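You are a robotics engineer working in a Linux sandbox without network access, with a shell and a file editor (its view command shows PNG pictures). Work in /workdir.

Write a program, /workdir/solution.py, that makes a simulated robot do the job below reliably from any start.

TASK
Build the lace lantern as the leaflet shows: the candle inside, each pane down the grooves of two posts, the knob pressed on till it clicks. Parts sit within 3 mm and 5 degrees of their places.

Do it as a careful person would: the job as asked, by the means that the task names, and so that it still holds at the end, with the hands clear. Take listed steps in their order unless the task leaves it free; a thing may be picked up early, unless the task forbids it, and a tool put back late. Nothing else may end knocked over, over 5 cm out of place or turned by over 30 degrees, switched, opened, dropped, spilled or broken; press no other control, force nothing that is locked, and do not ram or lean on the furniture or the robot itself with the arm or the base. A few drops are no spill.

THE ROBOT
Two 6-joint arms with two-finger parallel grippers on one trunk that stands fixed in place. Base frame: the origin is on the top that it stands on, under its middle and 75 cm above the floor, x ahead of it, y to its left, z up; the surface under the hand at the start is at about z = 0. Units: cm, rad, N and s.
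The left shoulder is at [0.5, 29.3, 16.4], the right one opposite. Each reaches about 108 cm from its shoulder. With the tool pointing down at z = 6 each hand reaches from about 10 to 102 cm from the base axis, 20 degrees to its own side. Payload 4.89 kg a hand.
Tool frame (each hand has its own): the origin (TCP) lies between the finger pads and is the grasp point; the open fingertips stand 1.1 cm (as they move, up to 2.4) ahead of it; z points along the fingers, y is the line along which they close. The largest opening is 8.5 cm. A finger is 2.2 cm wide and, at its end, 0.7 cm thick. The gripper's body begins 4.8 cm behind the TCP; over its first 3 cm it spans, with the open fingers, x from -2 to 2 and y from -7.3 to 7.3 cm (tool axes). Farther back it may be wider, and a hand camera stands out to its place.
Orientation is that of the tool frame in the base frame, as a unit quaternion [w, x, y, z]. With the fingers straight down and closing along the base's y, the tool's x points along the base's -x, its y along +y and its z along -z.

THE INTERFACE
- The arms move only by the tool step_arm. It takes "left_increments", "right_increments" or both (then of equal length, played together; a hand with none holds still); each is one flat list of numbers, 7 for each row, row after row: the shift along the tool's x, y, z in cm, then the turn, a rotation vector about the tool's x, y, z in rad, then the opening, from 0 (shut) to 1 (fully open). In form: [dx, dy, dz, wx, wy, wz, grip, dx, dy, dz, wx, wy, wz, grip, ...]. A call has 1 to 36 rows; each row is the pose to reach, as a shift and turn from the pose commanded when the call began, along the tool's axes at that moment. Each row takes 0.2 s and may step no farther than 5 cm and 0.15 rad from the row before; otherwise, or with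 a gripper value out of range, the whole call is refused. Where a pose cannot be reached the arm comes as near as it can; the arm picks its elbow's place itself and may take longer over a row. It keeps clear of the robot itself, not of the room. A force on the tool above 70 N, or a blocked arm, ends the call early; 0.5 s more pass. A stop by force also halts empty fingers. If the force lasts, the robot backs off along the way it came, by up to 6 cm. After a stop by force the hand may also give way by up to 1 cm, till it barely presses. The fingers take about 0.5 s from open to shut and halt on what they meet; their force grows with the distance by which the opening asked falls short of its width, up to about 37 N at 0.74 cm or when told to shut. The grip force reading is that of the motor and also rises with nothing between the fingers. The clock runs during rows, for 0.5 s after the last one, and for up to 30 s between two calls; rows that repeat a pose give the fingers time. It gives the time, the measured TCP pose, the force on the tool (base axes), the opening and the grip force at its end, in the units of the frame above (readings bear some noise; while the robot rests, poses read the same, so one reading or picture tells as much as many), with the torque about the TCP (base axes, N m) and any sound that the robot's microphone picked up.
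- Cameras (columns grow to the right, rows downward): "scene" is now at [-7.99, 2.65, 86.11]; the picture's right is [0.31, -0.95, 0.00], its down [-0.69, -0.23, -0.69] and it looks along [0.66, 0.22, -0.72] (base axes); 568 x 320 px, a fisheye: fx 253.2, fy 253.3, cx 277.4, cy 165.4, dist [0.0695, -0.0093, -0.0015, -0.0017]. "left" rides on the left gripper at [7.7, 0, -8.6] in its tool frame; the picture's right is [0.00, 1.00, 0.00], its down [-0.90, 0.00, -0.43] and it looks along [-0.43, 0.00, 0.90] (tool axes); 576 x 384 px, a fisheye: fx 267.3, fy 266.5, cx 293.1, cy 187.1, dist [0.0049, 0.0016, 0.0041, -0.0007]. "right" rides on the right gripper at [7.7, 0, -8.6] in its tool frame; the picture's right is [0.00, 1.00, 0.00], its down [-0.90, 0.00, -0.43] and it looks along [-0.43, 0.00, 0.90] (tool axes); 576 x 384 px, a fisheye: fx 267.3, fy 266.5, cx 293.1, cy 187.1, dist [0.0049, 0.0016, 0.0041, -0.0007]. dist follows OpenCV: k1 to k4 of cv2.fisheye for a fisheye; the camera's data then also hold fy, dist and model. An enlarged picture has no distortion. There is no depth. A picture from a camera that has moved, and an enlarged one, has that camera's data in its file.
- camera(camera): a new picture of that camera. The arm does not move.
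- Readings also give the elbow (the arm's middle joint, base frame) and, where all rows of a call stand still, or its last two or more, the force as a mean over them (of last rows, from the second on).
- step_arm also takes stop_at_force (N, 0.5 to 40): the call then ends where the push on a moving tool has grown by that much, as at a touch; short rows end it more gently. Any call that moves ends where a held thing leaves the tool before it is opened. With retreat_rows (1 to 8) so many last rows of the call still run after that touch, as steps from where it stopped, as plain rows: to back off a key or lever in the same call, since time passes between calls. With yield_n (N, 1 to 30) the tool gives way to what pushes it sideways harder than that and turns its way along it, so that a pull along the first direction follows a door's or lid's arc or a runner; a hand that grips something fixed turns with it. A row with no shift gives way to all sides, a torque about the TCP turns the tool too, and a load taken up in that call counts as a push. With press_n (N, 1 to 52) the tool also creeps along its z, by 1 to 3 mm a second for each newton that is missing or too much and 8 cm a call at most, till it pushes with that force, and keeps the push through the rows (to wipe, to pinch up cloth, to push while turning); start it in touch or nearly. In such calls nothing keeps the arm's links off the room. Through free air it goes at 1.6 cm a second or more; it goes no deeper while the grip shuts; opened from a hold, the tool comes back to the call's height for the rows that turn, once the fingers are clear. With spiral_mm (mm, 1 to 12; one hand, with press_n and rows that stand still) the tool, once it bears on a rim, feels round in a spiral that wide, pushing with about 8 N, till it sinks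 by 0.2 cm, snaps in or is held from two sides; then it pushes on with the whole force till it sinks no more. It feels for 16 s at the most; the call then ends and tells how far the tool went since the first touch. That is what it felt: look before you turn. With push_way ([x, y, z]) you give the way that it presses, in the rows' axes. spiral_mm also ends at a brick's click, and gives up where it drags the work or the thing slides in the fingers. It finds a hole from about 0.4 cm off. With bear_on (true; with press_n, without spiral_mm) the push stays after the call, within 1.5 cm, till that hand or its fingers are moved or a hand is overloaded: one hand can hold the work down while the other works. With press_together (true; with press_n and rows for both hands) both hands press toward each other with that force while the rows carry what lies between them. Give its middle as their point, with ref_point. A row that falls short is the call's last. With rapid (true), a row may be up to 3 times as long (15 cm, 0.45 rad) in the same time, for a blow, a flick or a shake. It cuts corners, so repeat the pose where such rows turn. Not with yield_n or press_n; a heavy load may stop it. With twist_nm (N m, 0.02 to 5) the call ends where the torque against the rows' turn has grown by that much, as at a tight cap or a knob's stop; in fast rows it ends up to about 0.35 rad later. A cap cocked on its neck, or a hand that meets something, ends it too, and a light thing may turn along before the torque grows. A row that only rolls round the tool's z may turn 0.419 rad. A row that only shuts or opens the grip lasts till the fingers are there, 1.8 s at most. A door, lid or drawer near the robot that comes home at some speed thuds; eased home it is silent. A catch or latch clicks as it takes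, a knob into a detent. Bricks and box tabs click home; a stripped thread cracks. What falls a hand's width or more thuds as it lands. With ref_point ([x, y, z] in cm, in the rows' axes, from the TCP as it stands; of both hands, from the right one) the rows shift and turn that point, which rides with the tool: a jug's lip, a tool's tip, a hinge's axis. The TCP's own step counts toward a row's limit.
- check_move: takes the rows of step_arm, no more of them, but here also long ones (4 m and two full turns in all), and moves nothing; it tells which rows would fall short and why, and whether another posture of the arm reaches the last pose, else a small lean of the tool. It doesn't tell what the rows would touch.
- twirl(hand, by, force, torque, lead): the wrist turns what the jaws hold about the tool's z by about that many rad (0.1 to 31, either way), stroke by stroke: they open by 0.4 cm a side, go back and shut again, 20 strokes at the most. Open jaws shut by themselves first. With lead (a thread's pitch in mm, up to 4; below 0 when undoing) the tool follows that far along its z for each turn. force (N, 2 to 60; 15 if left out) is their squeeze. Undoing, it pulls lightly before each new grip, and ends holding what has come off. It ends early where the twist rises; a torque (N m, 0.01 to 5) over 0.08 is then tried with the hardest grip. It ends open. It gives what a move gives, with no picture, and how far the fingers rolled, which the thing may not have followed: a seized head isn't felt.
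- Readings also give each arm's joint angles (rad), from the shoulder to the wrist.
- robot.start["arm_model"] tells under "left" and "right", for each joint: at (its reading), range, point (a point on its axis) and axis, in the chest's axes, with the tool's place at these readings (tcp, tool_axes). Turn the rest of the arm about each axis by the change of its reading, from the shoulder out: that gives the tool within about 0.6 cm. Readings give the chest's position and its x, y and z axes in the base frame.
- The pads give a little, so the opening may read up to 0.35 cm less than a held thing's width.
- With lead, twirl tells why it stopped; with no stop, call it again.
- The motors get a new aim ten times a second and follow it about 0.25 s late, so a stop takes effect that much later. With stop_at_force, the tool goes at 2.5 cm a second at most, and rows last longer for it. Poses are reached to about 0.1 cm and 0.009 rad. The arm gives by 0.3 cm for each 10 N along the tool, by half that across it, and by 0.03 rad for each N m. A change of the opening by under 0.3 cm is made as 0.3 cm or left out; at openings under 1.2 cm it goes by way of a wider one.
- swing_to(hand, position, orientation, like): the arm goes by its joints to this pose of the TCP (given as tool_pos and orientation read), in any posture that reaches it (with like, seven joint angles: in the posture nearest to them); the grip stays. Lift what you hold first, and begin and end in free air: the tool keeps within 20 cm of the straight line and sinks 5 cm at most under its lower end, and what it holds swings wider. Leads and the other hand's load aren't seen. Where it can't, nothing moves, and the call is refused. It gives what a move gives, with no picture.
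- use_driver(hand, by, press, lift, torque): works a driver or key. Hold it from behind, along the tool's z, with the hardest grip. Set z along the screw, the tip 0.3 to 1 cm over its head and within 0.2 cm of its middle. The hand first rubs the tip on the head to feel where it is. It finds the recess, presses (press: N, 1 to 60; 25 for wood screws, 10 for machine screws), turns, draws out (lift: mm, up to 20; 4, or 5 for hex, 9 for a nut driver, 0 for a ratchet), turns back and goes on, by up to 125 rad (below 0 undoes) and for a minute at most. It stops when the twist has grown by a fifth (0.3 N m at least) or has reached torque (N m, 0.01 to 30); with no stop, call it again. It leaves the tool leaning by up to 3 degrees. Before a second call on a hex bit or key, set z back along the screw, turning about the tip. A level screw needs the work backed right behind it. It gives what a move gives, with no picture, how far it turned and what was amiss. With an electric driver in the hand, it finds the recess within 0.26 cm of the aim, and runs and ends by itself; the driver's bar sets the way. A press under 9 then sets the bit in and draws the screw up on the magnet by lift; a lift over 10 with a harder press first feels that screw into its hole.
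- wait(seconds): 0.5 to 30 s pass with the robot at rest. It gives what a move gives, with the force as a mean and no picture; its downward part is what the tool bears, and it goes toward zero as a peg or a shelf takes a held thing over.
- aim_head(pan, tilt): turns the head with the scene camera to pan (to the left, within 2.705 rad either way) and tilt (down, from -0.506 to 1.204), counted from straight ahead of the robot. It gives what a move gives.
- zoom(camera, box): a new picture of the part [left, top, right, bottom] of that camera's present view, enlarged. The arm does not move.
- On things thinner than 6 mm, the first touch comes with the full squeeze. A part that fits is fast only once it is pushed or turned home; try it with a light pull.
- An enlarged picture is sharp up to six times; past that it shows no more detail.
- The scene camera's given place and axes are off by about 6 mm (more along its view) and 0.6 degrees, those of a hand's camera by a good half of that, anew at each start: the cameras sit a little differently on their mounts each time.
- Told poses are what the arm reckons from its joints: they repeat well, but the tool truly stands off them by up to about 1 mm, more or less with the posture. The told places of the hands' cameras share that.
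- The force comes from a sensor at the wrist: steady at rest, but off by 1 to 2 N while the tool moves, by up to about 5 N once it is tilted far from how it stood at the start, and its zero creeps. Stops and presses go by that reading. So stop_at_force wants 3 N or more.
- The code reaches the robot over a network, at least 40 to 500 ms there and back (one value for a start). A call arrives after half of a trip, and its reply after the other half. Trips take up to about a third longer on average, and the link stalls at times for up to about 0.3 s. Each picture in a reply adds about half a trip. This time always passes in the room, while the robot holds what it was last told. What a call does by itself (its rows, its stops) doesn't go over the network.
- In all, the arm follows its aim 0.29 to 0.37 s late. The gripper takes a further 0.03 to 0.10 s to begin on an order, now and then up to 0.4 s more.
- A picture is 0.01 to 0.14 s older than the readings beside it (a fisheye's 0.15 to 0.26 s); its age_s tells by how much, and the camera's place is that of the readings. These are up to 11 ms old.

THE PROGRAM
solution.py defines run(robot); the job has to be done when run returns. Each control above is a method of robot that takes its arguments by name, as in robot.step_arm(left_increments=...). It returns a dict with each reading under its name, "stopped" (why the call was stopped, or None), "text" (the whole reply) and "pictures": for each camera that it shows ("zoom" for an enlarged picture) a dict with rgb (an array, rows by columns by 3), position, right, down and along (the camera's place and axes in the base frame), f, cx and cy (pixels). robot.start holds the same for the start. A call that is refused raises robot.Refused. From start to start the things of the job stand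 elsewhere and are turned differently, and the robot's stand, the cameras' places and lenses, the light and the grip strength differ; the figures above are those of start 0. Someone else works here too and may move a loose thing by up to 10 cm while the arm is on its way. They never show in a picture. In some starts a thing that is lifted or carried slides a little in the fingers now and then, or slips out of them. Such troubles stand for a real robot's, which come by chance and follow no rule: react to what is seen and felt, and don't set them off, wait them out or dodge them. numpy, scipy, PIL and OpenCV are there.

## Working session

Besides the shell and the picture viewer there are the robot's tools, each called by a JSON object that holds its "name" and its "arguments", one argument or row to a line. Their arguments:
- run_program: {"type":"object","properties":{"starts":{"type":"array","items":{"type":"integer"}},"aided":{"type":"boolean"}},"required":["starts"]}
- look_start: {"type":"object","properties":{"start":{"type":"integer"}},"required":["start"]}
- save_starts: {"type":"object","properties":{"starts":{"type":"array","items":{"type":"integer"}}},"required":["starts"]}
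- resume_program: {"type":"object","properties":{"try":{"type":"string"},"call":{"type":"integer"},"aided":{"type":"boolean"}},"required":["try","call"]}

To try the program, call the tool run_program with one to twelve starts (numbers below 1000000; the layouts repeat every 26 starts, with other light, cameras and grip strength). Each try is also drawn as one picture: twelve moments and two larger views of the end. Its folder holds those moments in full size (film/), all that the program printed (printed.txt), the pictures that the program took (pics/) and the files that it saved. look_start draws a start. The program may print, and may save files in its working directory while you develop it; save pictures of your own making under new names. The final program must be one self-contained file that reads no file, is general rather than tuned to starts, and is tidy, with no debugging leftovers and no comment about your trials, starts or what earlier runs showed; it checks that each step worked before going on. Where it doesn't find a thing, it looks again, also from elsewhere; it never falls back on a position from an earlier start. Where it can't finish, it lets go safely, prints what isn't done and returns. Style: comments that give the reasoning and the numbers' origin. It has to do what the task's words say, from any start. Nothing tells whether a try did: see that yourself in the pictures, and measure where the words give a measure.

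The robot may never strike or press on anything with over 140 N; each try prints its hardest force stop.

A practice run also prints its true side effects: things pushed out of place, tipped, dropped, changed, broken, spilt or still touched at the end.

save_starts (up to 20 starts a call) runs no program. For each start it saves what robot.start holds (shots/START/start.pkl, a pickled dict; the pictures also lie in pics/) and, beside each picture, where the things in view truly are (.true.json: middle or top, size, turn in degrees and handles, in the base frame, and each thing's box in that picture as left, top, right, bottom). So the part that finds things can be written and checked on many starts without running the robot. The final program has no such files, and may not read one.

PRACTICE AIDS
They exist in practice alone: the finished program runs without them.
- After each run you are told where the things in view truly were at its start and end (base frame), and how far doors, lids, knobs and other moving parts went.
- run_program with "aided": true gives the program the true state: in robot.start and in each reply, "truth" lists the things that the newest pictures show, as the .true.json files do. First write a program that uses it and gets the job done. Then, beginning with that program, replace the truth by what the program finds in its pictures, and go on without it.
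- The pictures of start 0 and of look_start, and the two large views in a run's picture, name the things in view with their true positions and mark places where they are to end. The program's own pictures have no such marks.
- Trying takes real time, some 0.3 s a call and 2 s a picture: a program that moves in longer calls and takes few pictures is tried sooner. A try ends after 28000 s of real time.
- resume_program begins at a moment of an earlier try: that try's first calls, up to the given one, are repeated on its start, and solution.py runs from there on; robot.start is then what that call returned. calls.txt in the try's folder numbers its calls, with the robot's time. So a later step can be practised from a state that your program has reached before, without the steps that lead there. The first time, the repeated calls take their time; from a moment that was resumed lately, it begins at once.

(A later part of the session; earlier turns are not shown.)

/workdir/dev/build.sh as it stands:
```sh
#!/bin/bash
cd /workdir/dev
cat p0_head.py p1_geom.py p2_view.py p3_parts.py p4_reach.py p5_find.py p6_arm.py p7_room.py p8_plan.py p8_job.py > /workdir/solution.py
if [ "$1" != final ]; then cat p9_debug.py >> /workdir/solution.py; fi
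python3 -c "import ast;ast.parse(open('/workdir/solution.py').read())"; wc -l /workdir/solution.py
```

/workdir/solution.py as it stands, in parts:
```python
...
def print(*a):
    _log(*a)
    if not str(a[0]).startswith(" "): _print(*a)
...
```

```bash
cd /workdir/dev; cat p6_arm.py
```

```text
# --------------------------------------------------------------------------
# The robot: arms and cameras
# --------------------------------------------------------------------------

class Trouble(Exception):
    """A step didn't go as planned; the robot looks again and has another go."""


class Stuck(Exception):
    """The job can't go on."""


# The camera mast between the arms: foot, bracket, leaning pole, head, and the stretch that elbows must give a wide berth.
MAST = [rod(np.zeros(3), 6 * UP, 4.6), block((-10, -2.8, 6), (7.4, 2.8, 11.5)),
        rod(np.array([0.0, 0, 11]), np.array([-10.0, 0, 83]), 4.5), rod(np.array([-9.0, 0, 83]), np.array([-9.0, 0, 88]), 9.0),
        rod(np.array([-7.0, 0, 38]), np.array([-9.0, 0, 56]), 7.0)]


class Arm:
    def __init__(self, robot, name):
        self.robot, self.name = robot, name
        root = np.add(robot.start["chest position"], robot.start["arm_model"][name]["point"][0])
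        self.linkage = Linkage(1 if name == "right" else -1, root)
        self.note(robot.start)
        self.aim = self.T                   # the pose last commanded, from which rows are counted
        self.opening = self.width           # the opening asked of the fingers
        self.load, self.hold = None, None   # the piece in the hand and its pose in the tool frame
        self.grasp = self.first_hold = self.held_width = self.partner = self.camera = None
        self.regripped = False              # whether it has already taken a new hold of its load
        self.heard = ""                     # sounds picked up during its moves

    def note(self, reply):
        w, x, y, z = reply[self.name + "_orientation"]
        self.T = pose(reply[self.name + "_tool_pos"], Rotation.from_quat([x, y, z, w]).as_rotvec())
        self.q = np.delete(reply[self.name + "_joint angles"], 2)
        self.width = reply[self.name + "_width"]
        self.force = np.array(reply[self.name + "_contact_force"])
        self.reply = reply

    def rows(self, poses):
        grip = min(self.opening / FULL_OPENING, 1.0)
        steps = [inverse(self.aim) @ T for T in poses]
        return {self.name + "_increments": [float(v) for T in steps for v in (*T[:3, 3], *turn_of(T), grip)]}

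    def play(self, poses, checked=False, **options):
        """Runs one row for each pose. Returns why the robot stopped short, if it did."""
        poses = list(poses)
        while poses:
            # A call takes 36 rows, and its turns have to stay under half a turn.
            turned = np.cumsum([0] + [np.linalg.norm(turn_of(inverse(a) @ b)) for a, b in zip(poses, poses[1:36])])
            count = int(np.sum(turned < 2.8))
            try:
                if checked and not self.can(poses[:count]):
                    raise Trouble(f"the {self.name} arm can't take that way")
                self.note(self.robot.step_arm(**self.rows(poses[:count]), **options))
            except self.robot.Refused as refusal:
                raise Trouble(f"a move was refused ({refusal})") from None
            self.reckon([self.aim, *poses[:count]])
            self.heard += f" {self.reply.get('heard', '')}"
            if self.load:
                self.mind_load()
            if self.reply["stopped"]:
                return self.reply["stopped"]
            poses = poses[count:]
        return None

    def mind_load(self):
        """Keeps track of the part in the hand. If it slips out, the fingers may yet catch a thin tip on its top."""
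        piece = self.load
        piece.T = self.T @ self.hold
        if self.width > 0.6 * self.held_width and "left the tool" not in (self.reply["stopped"] or ""):
            return
        self.note(self.robot.wait(seconds=1.0))
        print(f"   slipped, width {self.width}")
        if self.width < 0.15:
            piece.astray, self.load = True, None
            raise Trouble(f"the {piece.kind.name} left the fingers")
        if self.width < 0.6 * self.held_width:
            # The kit's tips are about 1 cm tall; the next look at the hand measures how far it has really sunk.
            sunk = piece.points()[:, 2].max() - carry(self.T, fingertip(self.width) * UP)[2] - 0.8
            piece.T, self.held_width = shifted(piece.T, -sunk * UP), self.width
            self.hold = inverse(self.T) @ piece.T
        raise Trouble(f"the {piece.kind.name} has slid in the fingers")

    def reckon(self, poses):
        """Keeps track of the commanded pose. The tool comes to rest within 1 mm of it, now on this side
        and now on that, so a single reading only nudges the estimate."""
        if self.reply["stopped"]:
            way = np.vstack([between(a, b, 12) for a, b in zip(poses, poses[1:])])
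            poses = [way[np.linalg.norm(way[:, :3, 3] - self.T[:3, 3], axis=1).argmin()]]
        off = inverse(poses[-1]) @ self.T
        near = np.linalg.norm(off[:3, 3]) < 0.3 and np.linalg.norm(turn_of(off)) < 0.02
        reset = "now the measured" in (self.reply["stopped"] or "")
        self.aim = between(poses[-1], self.T, 6)[1] if near and not reset else self.T

    def follow(self, legs):
        """Travels along legs of joint rows, easing into and out of each."""
        pace, poses = 3.5 if self.load else 4.5, []
        for leg in legs:
            way = self.linkage.chain(leg)[0]
            # Rows needed: within the limits of 5 cm and 0.15 rad, and with no joint turning much faster.
            effort = np.cumsum([0] + [max(np.linalg.norm(b[:3, 3] - a[:3, 3]) / pace,
                                          np.linalg.norm(turn_of(inverse(a) @ b)) / 0.135, np.abs(turn).max() / 0.16)
                                      for a, b, turn in zip(way, way[1:], np.diff(leg, axis=0))])
            if effort[-1] > 0.01:
                count = int(np.ceil(effort[-1])) + 2
                speed = np.minimum(np.minimum(np.arange(count, 0, -1), np.arange(count) + 1) / 3, 1)
                marks = np.cumsum(speed) / speed.sum() * effort[-1]
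                poses += list(self.linkage.chain(np.column_stack([np.interp(marks, effort, j) for j in leg.T]))[0])
        if poses:
            self.expect(self.play(poses, checked=True), poses[-1])

    def can(self, poses):
        """Whether the controller, which also keeps the robot clear of itself, would follow these poses."""
        rows = self.rows(poses)
        turns = np.reshape(rows[self.name + "_increments"], (-1, 7))[:, 3:6]
        jumps = np.flatnonzero(np.linalg.norm(np.diff(turns, axis=0), axis=1) > 3)
        rows = self.rows(poses[:jumps[0] + 1]) if len(jumps) else rows
        return "fall short" not in self.robot.check_move(**rows)["text"]

    def expect(self, stopped, T):
        if stopped or np.linalg.norm(self.T[:3, 3] - T[:3, 3]) > 1.5:
            raise Trouble(f"the {self.name} arm stopped short ({stopped})")

    def line(self, T, pace):
        move = inverse(self.aim) @ T
        rows = max(np.linalg.norm(move[:3, 3]) / pace, np.linalg.norm(turn_of(move)) / 0.08)
        return list(between(self.aim, T, 2 + int(rows))[1:])

    def go(self, T, pace=2.0):
        """A straight move, at `pace` cm a row, and a row at rest for the arm to settle."""
        self.expect(self.play(self.line(T, pace) + [T]), T)

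    def feel(self, T, force, pace):
        """A straight move that ends at a touch. Returns whether it did."""
        return bool(self.play(self.line(T, pace), stop_at_force=force))

    def grip(self, opening):
        self.opening = opening
        self.play([self.aim])

    def screens(self):
        """The arm as it hides things from another camera."""
        middles, radii = self.linkage.spheres(self.q, hand_spheres(self.width))
        feet = [self.linkage.root * (1, 1, share) for share in (0, 0.3, 0.6, 1.1)]
        return Balls(np.vstack([middles[0], feet]), np.r_[radii + 0.5, np.full(4, 7.4)])

    def own_screens(self):
        """The arm as it hides things from its own camera: its inner links, the palm, and each finger's pad and links."""
        balls, tip, half = self.screens(), fingertip(self.width), self.width / 2
        inner = np.r_[:sum(LINK_SPHERES[:3]), -4:0]
        screens = [Balls(balls.middles[inner], balls.radii[inner]), Solid.box((-2, -4, -9), (1.5, 4, -5.3)).moved(self.T)]
        for T in (self.T, self.T @ pose(turn=(0, 0, np.pi))):
            screens += [Solid.box((-1.15, half + 0.03, tip - 3.9), (1.15, half + 1.1, tip + 0.05)).moved(T),
                        Solid.box((-2.0, half + 0.3, -9), (2.0, 7.5, tip - 3.6)).moved(T)]
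        return screens


class Camera:
    """The head's camera, or that of `arm`."""

    def __init__(self, robot, name, arms, arm=None):
        self.robot, self.name, self.arms, self.arm = robot, name, arms, arm
        self.mount = np.eye(4)      # how it truly sits, from how it is told to
        self.trust = 0.0            # how well that explains the pictures of the fingers, from 0 to 1
        self.in_tool = inverse(arm.T) @ View(robot.start["pictures"][name]).told if arm else None
        self.table = None
        self.wide = self.dress(robot.start["pictures"][name])
        self.table = self.wide.table = table_colour(self.wide)

    def dress(self, picture):
        if self.arm:
            # The told places of tool and camera each err by 1 mm with the posture, but the two are fixed together.
            picture = {**picture, "position": (self.arm.T @ self.in_tool)[:3, 3]}
        view = View(picture, self.mount)
        view.table = self.table
        view.screens = [arm.screens() for arm in self.arms if arm is not self.arm]
        view.screens += self.arm.own_screens() if self.arm else []
        view.screens += [Balls(np.linspace((0, 0, 0), (-8, 0, 66), 16), np.full(16, 4.6)),
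                         Solid.box((-10, -2.8, 6), (7.4, 2.8, 11.5))]
        return view

    def picture(self):
        self.wide = self.dress(self.robot.camera(camera=self.name)["pictures"][self.name])
        return self.wide

    def lens(self, T):
        """The wide view's geometry with the tool at T."""
        self.wide.told = T @ self.in_tool
        self.wide.remount(self.mount)
        return self.wide

    def zoom(self, points, margin):
        """An enlarged picture of these points, with `margin` cm around them."""
        wide = self.lens(self.arm.T) if self.arm else self.wide
        pixels = wide.project(points)
        edge = margin * wide.pixels_per_cm(points.mean(0)) + 6
        middle = np.clip((pixels.min(0) + pixels.max(0)) / 2, 48, wide.size - 48)
        # Under 96 px, a box is enlarged beyond the six times that add detail.
        half = np.clip((pixels.max(0) - pixels.min(0)) / 2 + edge, 48, 230)
        box = np.r_[np.maximum(middle - half, 0), np.minimum(middle + half, wide.size)]
        return self.robot.zoom(camera=self.name, box=[int(v) for v in box])["pictures"]["zoom"]

    def enlarge(self, points, margin):
        return self.dress(self.zoom(points, margin))

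    def calibrate(self):
        """Finds how a hand's camera truly sits, from pictures of the wide open fingers.

        It is told only within some 4 mm, and sockets take a post from 1.5 mm off."""
        T, pads = self.arm.T, Piece(PADS, self.arm.T)
        both = View(self.zoom(pads.points(), 0.3))
        locate([pads], both, T, (0.9, 0.9, 0.9, 0, 0, 0), (), (0, 0, 0, 0.01, 0.01, 0.01))
        self.mount = inverse(both.told) @ T @ inverse(pads.T) @ both.told
        points = PADS.shape.points
        views = [View(self.zoom(carry(T, points[side * points[:, 1] > 0]), 0.4)) for side in (-1, 1)]

        def place(x):
            for view in views:
                view.remount(pose(x[:3], x[3:]))
            return [T, T]

        x = np.r_[self.mount[:3, 3], turn_of(self.mount)]
        for spread in (4, 2, 1):
            place(x)
            matches = [Match(view, PADS.shape, T, 2 * spread + 2) for view in views]
            x, _ = settle(matches, place, x, [0.5] * 3 + [0.01] * 3, spread)
        self.mount = pose(x[:3], x[3:])
        self.trust = min(match.misfit(T, 2.0)[1].mean() for match in matches)
```

```bash
cd /workdir/dev; cat p7_room.py; cat p9_debug.py
```

```text
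# --------------------------------------------------------------------------
# The room: what stands where, how to find it, and how to get about
# --------------------------------------------------------------------------

def points_of(pieces):
    return np.vstack([piece.points() for piece in pieces])


class Room:
    def __init__(self, robot):
        self.robot = robot
        self.arms = [Arm(robot, "left"), Arm(robot, "right")]
        for arm, partner in zip(self.arms, self.arms[::-1]):
            arm.partner, arm.camera = partner, Camera(robot, arm.name, self.arms, arm)
        self.head = Camera(robot, "scene", self.arms)
        self.pieces = []
        # Large things come first: once found, they rule out false hunches for the small ones.
        self.missing = [stock(kind, np.eye(4)) for kind in (LEAFLET, BASE, FRAME, RACK, BOARD, ROOF, CANDLE, CUP, KNOB)]
        self.wood = np.zeros(TABLE.shape[:2], np.float32)
        self.seen = np.zeros(TABLE.shape[:2], bool)
        self.corner = None
        self.unsure = []        # groups seen only in part or by the head's camera, which errs by up to 2 cm
        self.doubted = []       # where a thing was thought to be, and wasn't
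        self.ghost = []         # the boxes of the thing being looked for: it may be there after all
        self.chance = np.random.default_rng(0)

    def all(self, kind):
        return [piece for piece in self.pieces if piece.kind is kind]

    def others(self, pieces):
        return [piece for piece in self.pieces if piece not in pieces]

    def group(self, piece):
        """What moves along if the piece is moved: its holder, and then the parts in that."""
        holder = piece.holder or piece
        return [holder] + [other for other in self.pieces if other.holder is holder]

    def lantern(self):
        return self.group(self.all(BASE)[0])

    def middle(self):
        """The middle of all that has been found, or at first a spot before the robot."""
        return np.mean([piece.T[:2, 3] for piece in self.pieces] or [(30, 0)], 0)

    def area(self, points=TABLE):
        """Which points lie over the table and within the arms' reach. It ends at the walls and just behind the arms."""
        local, roots = (carry(inverse(self.corner), p) for p in (points, [arm.linkage.root for arm in self.arms]))
        inside = (local[..., 0] < 0) & (local[..., 1] > 0) & (local[..., 0] > roots[:, 0].min() - 8)
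        return inside & (np.linalg.norm(points - (20, 0, 0), axis=-1) < 72)

    # ---- looking for things

    def survey(self):
        """Calibrates the hands' cameras and takes a first look with the head's."""
        for arm in self.arms:
            arm.camera.calibrate()
        # This tilt takes in the table from the arms' feet to the top of the leaflet.
        self.robot.aim_head(pan=0.0, tilt=1.1)
        self.scan(self.head)

    def scan(self, camera):
        """Looks for all that is missing in one wide picture, and checks each hunch in an enlarged one."""
        view = camera.picture()
        for group in list(self.unsure) if camera.arm else ():
            if self.in_plain_view(group, view):
                self.forget(group)
                if not self.try_at(group, camera, 5 if group[0].kind is RACK else 2.5):
                    self.doubted.append(group[0].T[:2, 3])
                    self.seen[:] = False
        free = uncovered(view, self.pieces)
        wood = (2 * view.colour("wood") - 1).astype(np.float32) * free
        self.wood += sample(wood, view.project(TABLE)) * (TABLE[..., 0] > 0)
        self.corner = table_corner(self.wood)
        for group in list(self.missing):
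            for T in hunches(group, view, free, self.area()):
                move_together(group, T @ inverse(group[0].T))
                # Colour alone may be a slot off on a rack or board, and some way off on the leaflet.
                if self.try_at(group, camera, 5 if group[0].kind in (RACK, BOARD, LEAFLET) else 2):
                    free = uncovered(view, self.pieces)
                    break
        self.mark_seen(view)

    def in_plain_view(self, group, view):
        """Whether a view shows enough of a group, and steeply enough, to tell where it stands."""
        points, needed = points_of(group), 0.5 if group[0].kind is LEAFLET else 0.8
        shown = view.shows(points, screens_of(self.others(group))).mean()
        return shown > needed and unit(view.eye - points.mean(0))[2] > 0.55

    def mark_seen(self, view):
        """A cell counts as seen when a thing on it, some 4 cm across, would have shown."""
        self.seen |= cv2.erode(sample(uncovered(view, self.all(LEAFLET)), view.project(TABLE)), np.ones((9, 9))) > 0.5

    def try_at(self, group, camera, reach):
        """Whether a missing group lies within `reach` cm of its poses; if so, it is entered where it is."""
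        for _ in range(2):
            hunch, view = group[0].T, camera.enlarge(points_of(group), reach + 0.5)
            fit = locate_standing(group, view, reach, self.pieces)
            # At the rim of the search, a better fit may lie just beyond it.
            if fit < 0.35 or np.linalg.norm((group[0].T - hunch)[:3, 3]) < 0.7 * reach:
                break
            self.lay_flat(group)
        # The edges have to agree; colour, which a glint can spoil, makes up for a middling fit. Other round
        # yellow things fit the cup by up to 0.5, and a place where a close look has failed needs more still.
        doubted = any(np.linalg.norm(group[0].T[:2, 3] - spot) < 3 for spot in self.doubted)
        least = 0.54 if group[0].kind is CUP or doubted and group[0].kind is not KNOB else 0.45
        print(f"   try {group[0].kind.name} {camera.name} fit {fit:.2f} plain {self.in_plain_view(group, view)} at {group[0].T[:2, 3]}")
        if fit < least or fit < 0.58 and fit + 0.4 * coloured(group, view, self.pieces) < 0.68:
            return False
        self.lay_flat(group)
        if not (camera.arm and self.in_plain_view(group, view)):
            self.unsure.append(group)
        self.enter(group)
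        return True

    def enter(self, group):
        self.pieces, self.ghost = self.pieces + group, []
        self.missing.remove(group)

    def search(self, spot=None):
        """Looks from new places with the hands' cameras until everything has been seen well, first of all
        near `spot`. What no such look takes in is left to the close look before it is handled."""
        views = []
        for look in range(16):
            # A loose part that shows nowhere upright may have been tipped over, and is left to `seek`.
            for group in list(self.missing) if look > (13 if spot is None else 3) else ():
                if group[0].kind in STEP_OF:
                    group[0].T, group[0].astray = level(*(self.middle() if spot is None else spot), 0), True
                    self.enter(group)
            if not self.missing and (not self.unsure or look > 7):
                break
            if look in (6, 11):
                self.seen[:] = False        # a glint may have disguised it: look at everything from other sides
            with contextlib.suppress(Trouble):
                camera = self.new_vantage(spot, views[-2:])
                self.scan(camera)
                views.append(camera.wide.eye)
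            if self.missing and look % 2:
                self.scan(self.head)
        self.unsure = []
        if self.missing:
            raise Stuck("can't find the " + " or the ".join(group[0].kind.name for group in self.missing))

    def new_vantage(self, spot, earlier):
        """Moves a hand's camera to where it shows much of what is unsure and of the table not yet seen."""
        cells = TABLE[::6, ::6][(self.area() & ~self.seen & bool(self.missing or not self.unsure))[::6, ::6]]
        middle = self.middle() if spot is None else spot
        worth = np.exp(-np.linalg.norm(cells[:, :2] - middle, axis=1) / (20 if spot is None else 8))
        worth *= 3 / max(worth.sum(), 1e-9)
        corners = [list(itertools.product(*zip(points.min(0), points.max(0)))) for points in map(points_of, self.unsure)]
        targets = np.vstack([cells, *corners])

        def gain(lens):
            shown = lens.overlooks(targets, screens_of(self.all(LEAFLET)))
            return worth @ shown[:len(cells)] + np.sum(shown[len(cells):].reshape(-1, 8).mean(1) ** 4)

        return self.move_to_look(gain, earlier)

    def move_to_look(self, gain, earlier):
        """Moves a hand's camera to where `gain` rates its view well, if possible away from the `earlier`
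        places. Returns that camera."""
        # The shoulders sweep low enough to hit posts and panes, so they hardly turn till those are found.
        turn = 1.3 if self.all(BOARD) and self.all(RACK) else 0.02
        options = []
        for arm in self.arms:
            clearance, home = self.clearance(arm), arm.q
            allowed = np.minimum(clearance.spare(home), 0)
            for _ in range(150):
                lean, dip, swivel = self.chance.uniform((-0.7, -0.5, 1.1), (0.6, 0.5, 2.0))
                elbow = self.chance.uniform(1.1, 1.9) - lean
                q = np.array([home[0] + self.chance.uniform(-turn, turn), lean, elbow, lean + elbow - dip, swivel,
                              self.chance.uniform(-2.8, 2.8)])
                (T,), _ = arm.linkage.chain(q)
                # Above the leaflet's height the hand is also clear of what isn't known yet.
                if T[2, 3] < 31 or arm.linkage.leeway(q) < 0 or np.any(clearance.spare(q) < allowed - 0.1):
                    continue
                lens = arm.camera.lens(T)
                balls, radii = arm.linkage.spheres(q, hand_spheres(arm.width)[2:])
                apart = np.r_[:sum(LINK_SPHERES[:4]), sum(LINK_SPHERES):len(radii)]
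                lens.screens = [Balls(balls[0, apart], radii[apart] + 1), arm.partner.screens()]
                fresh = min([np.linalg.norm((lens.eye - eye)[:2]) / 30 for eye in earlier] + [1])
                options.append((fresh * gain(lens) / (1 + 0.08 * np.abs(q - home).sum()), arm, clearance, q))
        for _, arm, clearance, q in sorted(options, key=lambda option: -option[0])[:25]:
            legs = clearance.route(arm.q, q, 10)
            if legs:
                with contextlib.suppress(Trouble):
                    arm.follow(legs)
                    return arm.camera
        raise Trouble("no arm can move to look")

    def refind(self, group, camera):
        """Finds pieces that aren't where they were thought to be, beginning with the camera at hand."""
        self.doubted.append(group[0].T[:2, 3])
        self.forget(group)
        self.seen[:] = False
        if not self.try_at(group, camera, 11):
            self.scan(camera)
        if self.missing:
            self.scan(self.head)
        self.search(self.doubted[-1])

    def forget(self, group):
        self.pieces, self.ghost = self.others(group), [b for piece in group for b in piece.blocks()]
        self.unsure = [other for other in self.unsure if other[0] is not group[0]]
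        self.missing.append(group)

    def seek(self, piece, camera):
        """Finds a part that may have fallen and lie any way up: by its colour, then by its edges from two
        sides. The first look is with `camera`, where that is. Returns the camera that had the last look."""
        kind, others, origin = piece.kind, self.others([piece]), piece.middle()[:2]
        heights, hunch, checks, eyes, close, wrong = relief(others), None, 0, [], [], []

        def guesses(views, spot, radius):
            def allowed(points):
                near, *false = (np.linalg.norm(points[:, :2] - place, axis=1) for place in (spot, *wrong))
                return np.all([self.area(points), near < radius, *(gap > 4 for gap in false)], axis=0)

            looks = [(view, unexplained(view, kind, others, self.area)) for view in views]
            return [Piece(kind, T) for T in tumbled_hunches(kind, looks, heights, spot, allowed, self.chance)]

        def gain(lens):
            return lens.overlooks(hunch.points(), screens_of(others)).mean() ** 2 * lens.pixels_per_cm(hunch.middle())

        for look in range(18):
            self.seen &= look % 5 > 0
            if look:
                camera = self.move_to_look(gain, eyes[-2:]) if hunch else self.new_vantage(origin, eyes[-2:])
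            view = camera.picture()
            eyes.append(view.eye)
            # It is sought ever farther from where it fell; while a hunch is being checked, only near that.
            found = guesses([view], hunch.middle()[:2], 8) if hunch else guesses([view], origin, 30 + 5 * look)
            hunch = found[0] if found else hunch
            if not hunch:
                self.mark_seen(view)
                continue
            close.append(camera.enlarge(hunch.points(), 3))
            close = [view for view in close if view.shows(hunch.points()).mean() > 0.6][-2:]
            better = guesses(close, hunch.middle()[:2], 8) if len(close) > 1 else []
            fit, T = likeliest(better, close, others, self.chance) if better else (0, None)
            print(f"   seek {kind.name} close {len(close)} fit {fit:.2f} {_fmt(hunch.T)} {T is not None and _fmt(T)}")
            # Other things of its colour fit by up to 0.38; a middling fit may be the part in a wrong pose.
            checks += 1
            if fit > (0.5 if checks < 3 else 0.42):
                # A round part is given the spin at which its y is level, so that the fingers can close along it.
                piece.T = T if kind.period else T @ level(0, 0, 0, np.arctan2(T[2, 1], T[2, 0]))
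                return camera
            if checks > 3:
                wrong.append(hunch.middle()[:2])
                hunch, checks, close = None, 0, []
        raise Stuck(f"can't find the {kind.name} again")

    # ---- getting about

    def obstacles(self, arm, without=(), partner=True):
        walls = [block((0, -50, -5), (50, 250, 150), self.corner), block((-250, -50, -5), (50, 0, 150), self.corner)]
        blocks = [block((-100, -150, -10), (150, 150, 0)), *walls, *MAST, arm.linkage.feet[1], *self.ghost]
        blocks += [b for piece in self.pieces if piece not in without and piece is not arm.load for b in piece.blocks()]
        return blocks + (arm.partner.linkage.blocks(arm.partner.q) if partner else [])

    def clearance(self, arm, extra=()):
        """For travel as things stand."""
        load = carry(arm.hold, arm.load.kind.points) if arm.load else np.zeros((0, 3))
        widths = [arm.width] if arm.load else [arm.width, arm.opening]
        return Clearance(arm.linkage, self.obstacles(arm) + list(extra), widths, TRAVEL_MARGIN, load)

    def route(self, arm, goal, insist):
        """An arm's way to a posture, or None. If it may `insist`, the other arm is first moved off that way."""
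        clearance = self.clearance(arm)
        legs = clearance.route(arm.q, goal, 150 if insist else 60)
        if legs is None and insist:
            clearance.boxes = Boxes(self.obstacles(arm, partner=False))
            legs = clearance.route(arm.q, goal)
            if legs:
                self.make_way(arm.partner, np.vstack(legs), insist=False)
        return legs

    def travel(self, arm, T):
        goal = arm.linkage.joints(T)
        legs = None if goal is None else self.route(arm, goal[0], True)
        if legs is None:
            raise Trouble(f"the {arm.name} arm has no clear way")
        arm.follow(legs)

    def make_way(self, arm, path, extra=(), insist=True):
        """Moves an idle arm off the joint rows `path` that its partner is to take, and off the boxes `extra`."""
        middles, radii = arm.partner.linkage.spheres(path[::1 + len(path) // 150], hand_spheres(FULL_OPENING))

        def gap(q):
            return (Boxes(arm.linkage.blocks(q)).distances(middles).min(axis=(0, 2)) - radii).min()

        parked = self.clearance(arm, extra)
        if gap(arm.q) > 4 and not (extra and parked.spare(arm.q)[..., -1 - len(extra):-1].min() < 0):
            return
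        parked.boxes, options = Boxes(self.obstacles(arm, partner=False) + list(extra)), []
        for heading, lean, bend in itertools.product(np.arange(-1.6, 2.85, 0.2), (-0.75, -0.45, -0.1, 0.25),
                                                     (1.2, 1.5, 1.8)):
            for roll in (arm.q[5], 0.0):
                q = np.array([heading, lean, bend - lean, bend, np.pi / 2, roll])
                if arm.linkage.chain(q)[0][0, 2, 3] > 29 and arm.linkage.leeway(q) > 0 and parked.spare(q).min() > 0:
                    if gap(q) > 2:
                        options.append((4 * max(9 - gap(q), 0) + np.abs(q - arm.q) @ (3, 2, 2, 0, 0, 0.5), q))
                    break
        postures, now = [q for _, q in sorted(options, key=lambda option: option[0])], self.clearance(arm)
        # Where the arms bar each other's ways, the other one has to step aside first.
        tries = [(q, False) for q in postures if now.spare(q).min() > 0][:30] + [(q, True) for q in postures[:6] * insist]
        for q, firmly in tries:
            with contextlib.suppress(Trouble):
                legs = self.route(arm, q, firmly)
                if legs:
                    return arm.follow(legs)
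        raise Trouble(f"the {arm.name} arm can't make way")

    @staticmethod
    def lay_flat(pieces):
        """Sets a group back onto the table top, which a fit in one picture lets it leave a little."""
        T = pieces[0].T
        move_together(pieces, level(*T[:2, 3], 0, yaw_of(T)) @ inverse(T))


# ---- DEBUG
import time as _time, traceback as _tb, pickle as _pk
np.set_printoptions(precision=2, suppress=True, linewidth=170)
_S = {"n": 0, "clock": 0, "t0": _time.time(), "calls": 0, "pics": 0}
def _fmt(T): return f"[{T[0,3]:.2f} {T[1,3]:.2f} {T[2,3]:.2f} yaw {np.degrees(yaw_of(T)):.1f} tilt {np.degrees(min(tilt_of(T),np.pi-tilt_of(T))):.1f}]"
_print = print
def _log(*a):
    with open("log.txt", "a") as f: _print(f"{_S['clock']:6.1f} c{_S['calls']}", *a, file=f)
def print(*a):
    _log(*a)
    if not str(a[0]).startswith(" "): _print(*a)
_S["depth"] = 0
def _spy_fit(name):
    inner = globals()[name]
    def outer(pieces, view, *a, **k):
        group = pieces if isinstance(pieces, list) else [pieces]
        before, mid = group[0].T, group[0].middle(); _S["depth"] += 1
        try: fit = inner(pieces, view, *a, **k)
        finally: _S["depth"] -= 1
        if _S["depth"]: return fit
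        if name == "locate" and a[1][0] == 0.1: _S.setdefault("faces", []).append(round(float(fit), 2))
        if name == "locate" and a[1][0] == 0.1:
            if len(_S["faces"]) == 4: _log("  faces", _S.pop("faces"))
            return fit
        others = a[{"locate": 2, "follow_up": 2, "locate_standing": 1, "locate_stored": 0, "locate_held": 1}[name]]
        _S["n"] += 1; frame = a[0] if name in ("locate", "follow_up", "locate_held") else before
        d = (group[0].middle() - mid) @ frame[:3, :3]; t = turn_of(group[0].T @ inverse(before)) @ frame[:3, :3]
        col = coloured(group, view, [p for p in others if p not in group]) if group[0].kind.colour and view.table is not None else 0
        _log(f"  {name[-6:]}#{_S['n']} p{_S['pics']} {group[0].kind.name}x{len(group)} fit {fit:.2f} col {col:.2f} d {d} {(1000*t).round()} -> {_fmt(group[0].T)}")
        im = view.rgb[:, :, ::-1].copy()
        for m, p in zip(matches_of(group, view, 3, screens_of(others)), group):
            for u, w in zip(m.pixels, m.misfit(p.T, 1.5)[1]):
                cv2.circle(im, (int(u[0] * 8), int(u[1] * 8)), 10, (0, 255, 0) if w > 0.3 else (0, 0, 255), -1, cv2.LINE_AA, 3)
        cv2.imwrite(f"L{_S['n']:03d}.jpg", im)
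        return fit
    globals()[name] = outer
for _n in ("locate", "follow_up", "locate_standing", "locate_stored", "locate_held"): _spy_fit(_n)
def _wrap(cls, name, show):
    inner = getattr(cls, name)
    def outer(self, *a, **k):
        _log(name, show(self, *a, **k))
        return inner(self, *a, **k)
    setattr(cls, name, outer)
_wrap(Job, "fetch", lambda s, p, r: f"{p.step.kind.name} {p.arm.name} {_fmt(p.piece.T @ p.grasp.T)}")
_wrap(Job, "deliver", lambda s, p: f"{p.step.kind.name} {p.arm.name} to {p.seat.holder and p.seat.holder.kind.name} width {p.arm.width} {_fmt(p.seat.pose() @ p.grasp.T)}")
_wrap(Room, "scan", lambda s, c: f"{c.name} missing {[g[0].kind.name for g in s.missing]}")
_cal = Camera.calibrate
def _c(self):
    _cal(self); _log("mount", self.name, self.mount[:3, 3], 1000 * turn_of(self.mount), f"trust {self.trust:.2f}")
Camera.calibrate = _c
class _Spy:
    def __init__(self, robot): self._r = robot; self.start = robot.start; self.Refused = robot.Refused
    def __getattr__(self, name):
        f = getattr(self._r, name)
        def g(**k):
            r = f(**k); _S["calls"] += 1; _S["clock"] = r.get("clock", _S["clock"]); _S["pics"] += len(r.get("pictures") or {})
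            if r.get("stopped") and "as much as was asked" not in r["stopped"]: _log("  STOP", r["stopped"])
            if name == "check_move" and "fall short" in r["text"]: _log("  CHECK", r["text"][:300])
            extra = {a: b for a, b in r.items() if a == "heard" or "out of reach" in a}
            if extra: _log("  EXTRA", extra)
            return r
        return g
class _P(_pk.Pickler):
    def persistent_id(self, o):
        if isinstance(o, _Spy): return ("robot",)
        if isinstance(o, Kind): return ("kind", o.name)
        if isinstance(o, Step): return ("step", o.kind.name)
        if isinstance(o, type) and globals().get(o.__name__) is o and o.__module__ == Job.__module__: return ("cls", o.__name__)
        if isinstance(o, np.ndarray) and o.ndim == 3 and o.shape[2] == 3 and o.size > 1e5: return ("img",)
class _U(_pk.Unpickler):
    def persistent_load(self, p):
        if p[0] == "kind": return next(k for k in globals().values() if isinstance(k, Kind) and k.name == p[1])
        if p[0] == "step": return next(k for k in STEPS if k.kind.name == p[1])
        return self.robot if p[0] == "robot" else None if p[0] == "img" else globals()[p[1]]
_build_on = Job.build_on
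def _pl(self):
    with open(f"state_{_S['calls']}.pkl", "wb") as f: _P(f).dump(self)
    _log(f"STATE {self.next_step() and self.next_step().kind.name}")
    return _build_on(self)
Job.build_on = _pl
_run = run
def run(robot):
    try:
        if robot.start["clock"] > 0:
            name, call = open("/workdir/dev/resume.txt").read().split()
            u = _U(open(f"/workdir/runs/{name}/state_{call}.pkl", "rb")); u.robot = _Spy(robot); _S["calls"] = int(call)
            job = u.load()
            for a in job.room.arms: a.linkage = Linkage(a.linkage.side, a.linkage.root); a.regripped = getattr(a, "regripped", False)
            Room.survey = Job.prepare = lambda self: None
            Job.__init__ = lambda self, robot: self.__dict__.update(job.__dict__)
        _run(_Spy(robot))
    except Exception: print(_tb.format_exc())
    print("END real", round(_time.time() - _S["t0"]), "cpu", round(_time.process_time()), "pics", _S["pics"])
# ---- forced drops (practice only)
import os as _os
if _os.path.exists("/workdir/dev/drop.txt"):
    _kinds = open("/workdir/dev/drop.txt").read().split()
    _deliver = Job.deliver; _done = set()
    def _dropping(self, plan):
        name, arm, room = plan.piece.kind.name, plan.arm, self.room
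        if name in _kinds and name not in _done and plan.seat.holder:
            _done.add(name); rng = np.random.default_rng(int(abs(arm.T[0, 3] * 1000))); u = rng.random()
            room.make_way(arm.partner, plan.path)
            if u < 0.5:
                legs = room.route(arm, arm.linkage.joints(self.outlook(plan))[0], True)
                rows = np.vstack(legs); k = int(len(rows) * rng.uniform(0.1, 0.9)) + 1; arm.follow([rows[:k + 1]]); T = arm.linkage.chain(rows[min(k + 2, len(rows) - 1)])[0][0]
            else:
                room.travel(arm, self.outlook(plan)); T = self.over(plan, plan.seat.hover + rng.uniform(0, 2), rng.normal(0, 0.5, 2)); arm.go(T)
            _log(f"DROP {name} u {u:.2f} at {_fmt(plan.piece.T)}")
            arm.load = None; arm.opening = plan.step.opening; arm.play(arm.line(T, 2) + [T] * 3); arm.grip(0.0); plan.piece.astray = True
            raise Trouble(f"the {name} was dropped")
        return _deliver(self, plan)
    Job.deliver = _dropping
_seek = Room.seek
class _PV(_P):
    def persistent_id(self, o):
        if isinstance(o, np.ndarray) and o.dtype == np.uint8: return None
        return _P.persistent_id(self, o)
def _sk(self, piece, camera):
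    global locate_tumbled, unexplained
    inner, last, un, every, lost = locate_tumbled, [], unexplained, [], piece.T
    def spy(p, views, *a): last[:] = views; return inner(p, views, *a)
    def spy2(view, *a): every.append(copy.copy(view)); return un(view, *a)
    locate_tumbled, unexplained = spy, spy2
    try: c = _seek(self, piece, camera); _log(f"SOUGHT {piece.kind.name} {_fmt(piece.T)} true tilt {np.degrees(tilt_of(piece.T)):.0f} middle {piece.middle()} looks {len(every)}"); return c
    finally:
        locate_tumbled, unexplained = inner, un
        with open(f"seek_{_S['calls']}.pkl", "wb") as f: _PV(f).dump((self, piece, lost, every))
        for view in last:
            _S["n"] += 1; im = view.rgb[:, :, ::-1].copy(); (m,) = matches_of([piece], view, 3, screens_of(self.others([piece])))
            for u, w in zip(m.pixels, m.misfit(piece.T, 1.5)[1]): cv2.circle(im, (int(u[0] * 8), int(u[1] * 8)), 10, (0, 255, 0) if w > 0.3 else (0, 0, 255), -1, cv2.LINE_AA, 3)
            cv2.imwrite(f"L{_S['n']:03d}.jpg", im); _log(f"  sought#{_S['n']}")
Room.seek = _sk
```

```bash
cd /workdir/runs; ls | sed 's/_start.*//' | uniq -c | tail -20; echo; for d in 02[0-9]_* 03[0-9]_*; do f=$d/printed.txt; [ -f $f ] || continue; if grep -q "left the fingers" $f; then echo "$d: $(grep -h 'left the fingers' $f | head -2 | tr '\n' ' ') => $(grep -hE 'The lantern is built|Not built' $f)"; fi; done; grep -h "trust" 03[56]_*/log.txt | sed 's/.*trust//' | sort | sed -n '1,3p;$p'; which pyflakes flake8 pylint vulture; python3 -m pyflakes --version
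```

```text
      1 017
      6 018
     12 019
      4 020
      1 021
     12 022
     12 023
      1 024
     12 025
     10 026
     10 027
     12 028
     12 029
     12 030
      1 031
      1 032
     12 033
      1 034
     12 035
     12 036

025_start15: Trying again: the roof left the fingers.  => Not built in: roof, knob.
025_start40: Trying again: the frame left the fingers.  => Not built in: frame, roof, knob.
025_start6: Trying again: the cup left the fingers. Trying again: the roof left the fingers.  => Not built in: cup, candle, post, pane, frame, roof, knob.
029_start78: Trying again: the cup left the fingers.  => The lantern is built, and the knob has clicked.
033_start117: Trying again: the frame left the fingers.  => The lantern is built, and the knob has clicked.
033_start95: Trying again: the knob left the fingers.  => Not built in: knob.
033_start97: Trying again: the knob left the fingers.  => Not built in: knob.
035_start113: Trying again: the pane left the fingers.  => The lantern is built, and the knob has clicked.
036_start118: Trying again: the pane left the fingers.  => Not built in: pane, frame, roof, knob.
 0.73
 0.74
 0.74
 0.90which: no pyflakes in (/usr/local/sbin:/usr/local/bin:/usr/sbin:/usr/bin:/sbin:/bin)
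which: no flake8 in (/usr/local/sbin:/usr/local/bin:/usr/sbin:/usr/bin:/sbin:/bin)
which: no pylint in (/usr/local/sbin:/usr/local/bin:/usr/sbin:/usr/bin:/sbin:/bin)
which: no vulture in (/usr/local/sbin:/usr/local/bin:/usr/sbin:/usr/bin:/sbin:/bin)
python3.13: No module named pyflakes
```

```bash
cd /workdir/dev; mkdir -p old7; cp p*.py build.sh old7/; cat ed.py; awk 'length>120{print FILENAME":"FNR": "length}' p[0-8]*.py; cat > unused.py <<'EOF'
import ast,re,sys,collections
src=open('/workdir/solution.py').read(); t=ast.parse(src)
names=collections.Counter()
for n in ast.walk(t):
    if isinstance(n,ast.Name) and isinstance(n.ctx,ast.Load): names[n.id]+=1
    if isinstance(n,ast.Attribute) and isinstance(n.ctx,ast.Load): names[n.attr]+=1
for n in ast.walk(t):
    if isinstance(n,(ast.FunctionDef,ast.ClassDef)) and not names[n.name] and n.name not in('__init__','run'): print('def',n.name,n.lineno)
    if isinstance(n,ast.Attribute) and isinstance(n.ctx,ast.Store) and not names[n.attr]: print('attr',n.attr,n.lineno)
    if isinstance(n,ast.FunctionDef):
        loads={m.id for m in ast.walk(n) if isinstance(m,ast.Name) and isinstance(m.ctx,ast.Load)}
        for m in ast.walk(n):
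            if isinstance(m,ast.Name) and isinstance(m.ctx,ast.Store) and m.id not in loads and m.id!='_': print('local',m.id,m.lineno)
        for a in n.args.args:
            if a.arg not in loads and a.arg!='self': print('arg',n.name,a.arg,n.lineno)
for n in t.body:
    if isinstance(n,ast.Assign):
        for m in ast.walk(n):
            if isinstance(m,ast.Name) and isinstance(m.ctx,ast.Store) and not names[m.id]: print('global',m.id,m.lineno)
import builtins
defined={m.id for m in ast.walk(t) if isinstance(m,ast.Name) and isinstance(m.ctx,ast.Store)}|{m.name for m in ast.walk(t) if isinstance(m,(ast.FunctionDef,ast.ClassDef))}|{m.arg for m in ast.walk(t) if isinstance(m,ast.arg)}|{(a.asname or a.name) for m in ast.walk(t) if isinstance(m,(ast.Import,ast.ImportFrom)) for a in m.names}|{m.name for m in ast.walk(t) if isinstance(m,ast.ExceptHandler)}|set(dir(builtins))
for m in ast.walk(t):
    if isinstance(m,ast.Name) and m.id not in defined: print('UNDEFINED',m.id,m.lineno)
EOF
./build.sh final; python3 unused.py; ./build.sh
```

```text
def sub(f, a, b):
    f='/workdir/dev/'+f; s=open(f).read(); assert s.count(a)==1, (f,a,s.count(a)); open(f,'w').write(s.replace(a,b))
def cut(f, a, b, new):
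    """replace from marker a up to (not including) marker b"""
    f='/workdir/dev/'+f; s=open(f).read(); assert s.count(a)==1,(f,a,s.count(a)); i=s.index(a); j=s.index(b,i+1) if b else len(s); open(f,'w').write(s[:i]+new+s[j:])
p3_parts.py:183: 122
p4_reach.py:92: 123
p4_reach.py:128: 121
p5_find.py:223: 126
p5_find.py:277: 122
p6_arm.py:15: 122
p6_arm.py:17: 127
p6_arm.py:151: 121
p6_arm.py:154: 122
p7_room.py:108: 136
p7_room.py:151: 121
p7_room.py:306: 122
p8_job.py:102: 122
p8_job.py:106: 124
p8_job.py:171: 124
p8_job.py:295: 121
p8_plan.py:134: 136
2467 /workdir/solution.py
def lantern 1550
attr trust 1446
attr trust 1510
global _ 596
UNDEFINED _fmt 2253
UNDEFINED _fmt 2253
UNDEFINED _fmt 1751
UNDEFINED _fmt 1751
2602 /workdir/solution.py
```

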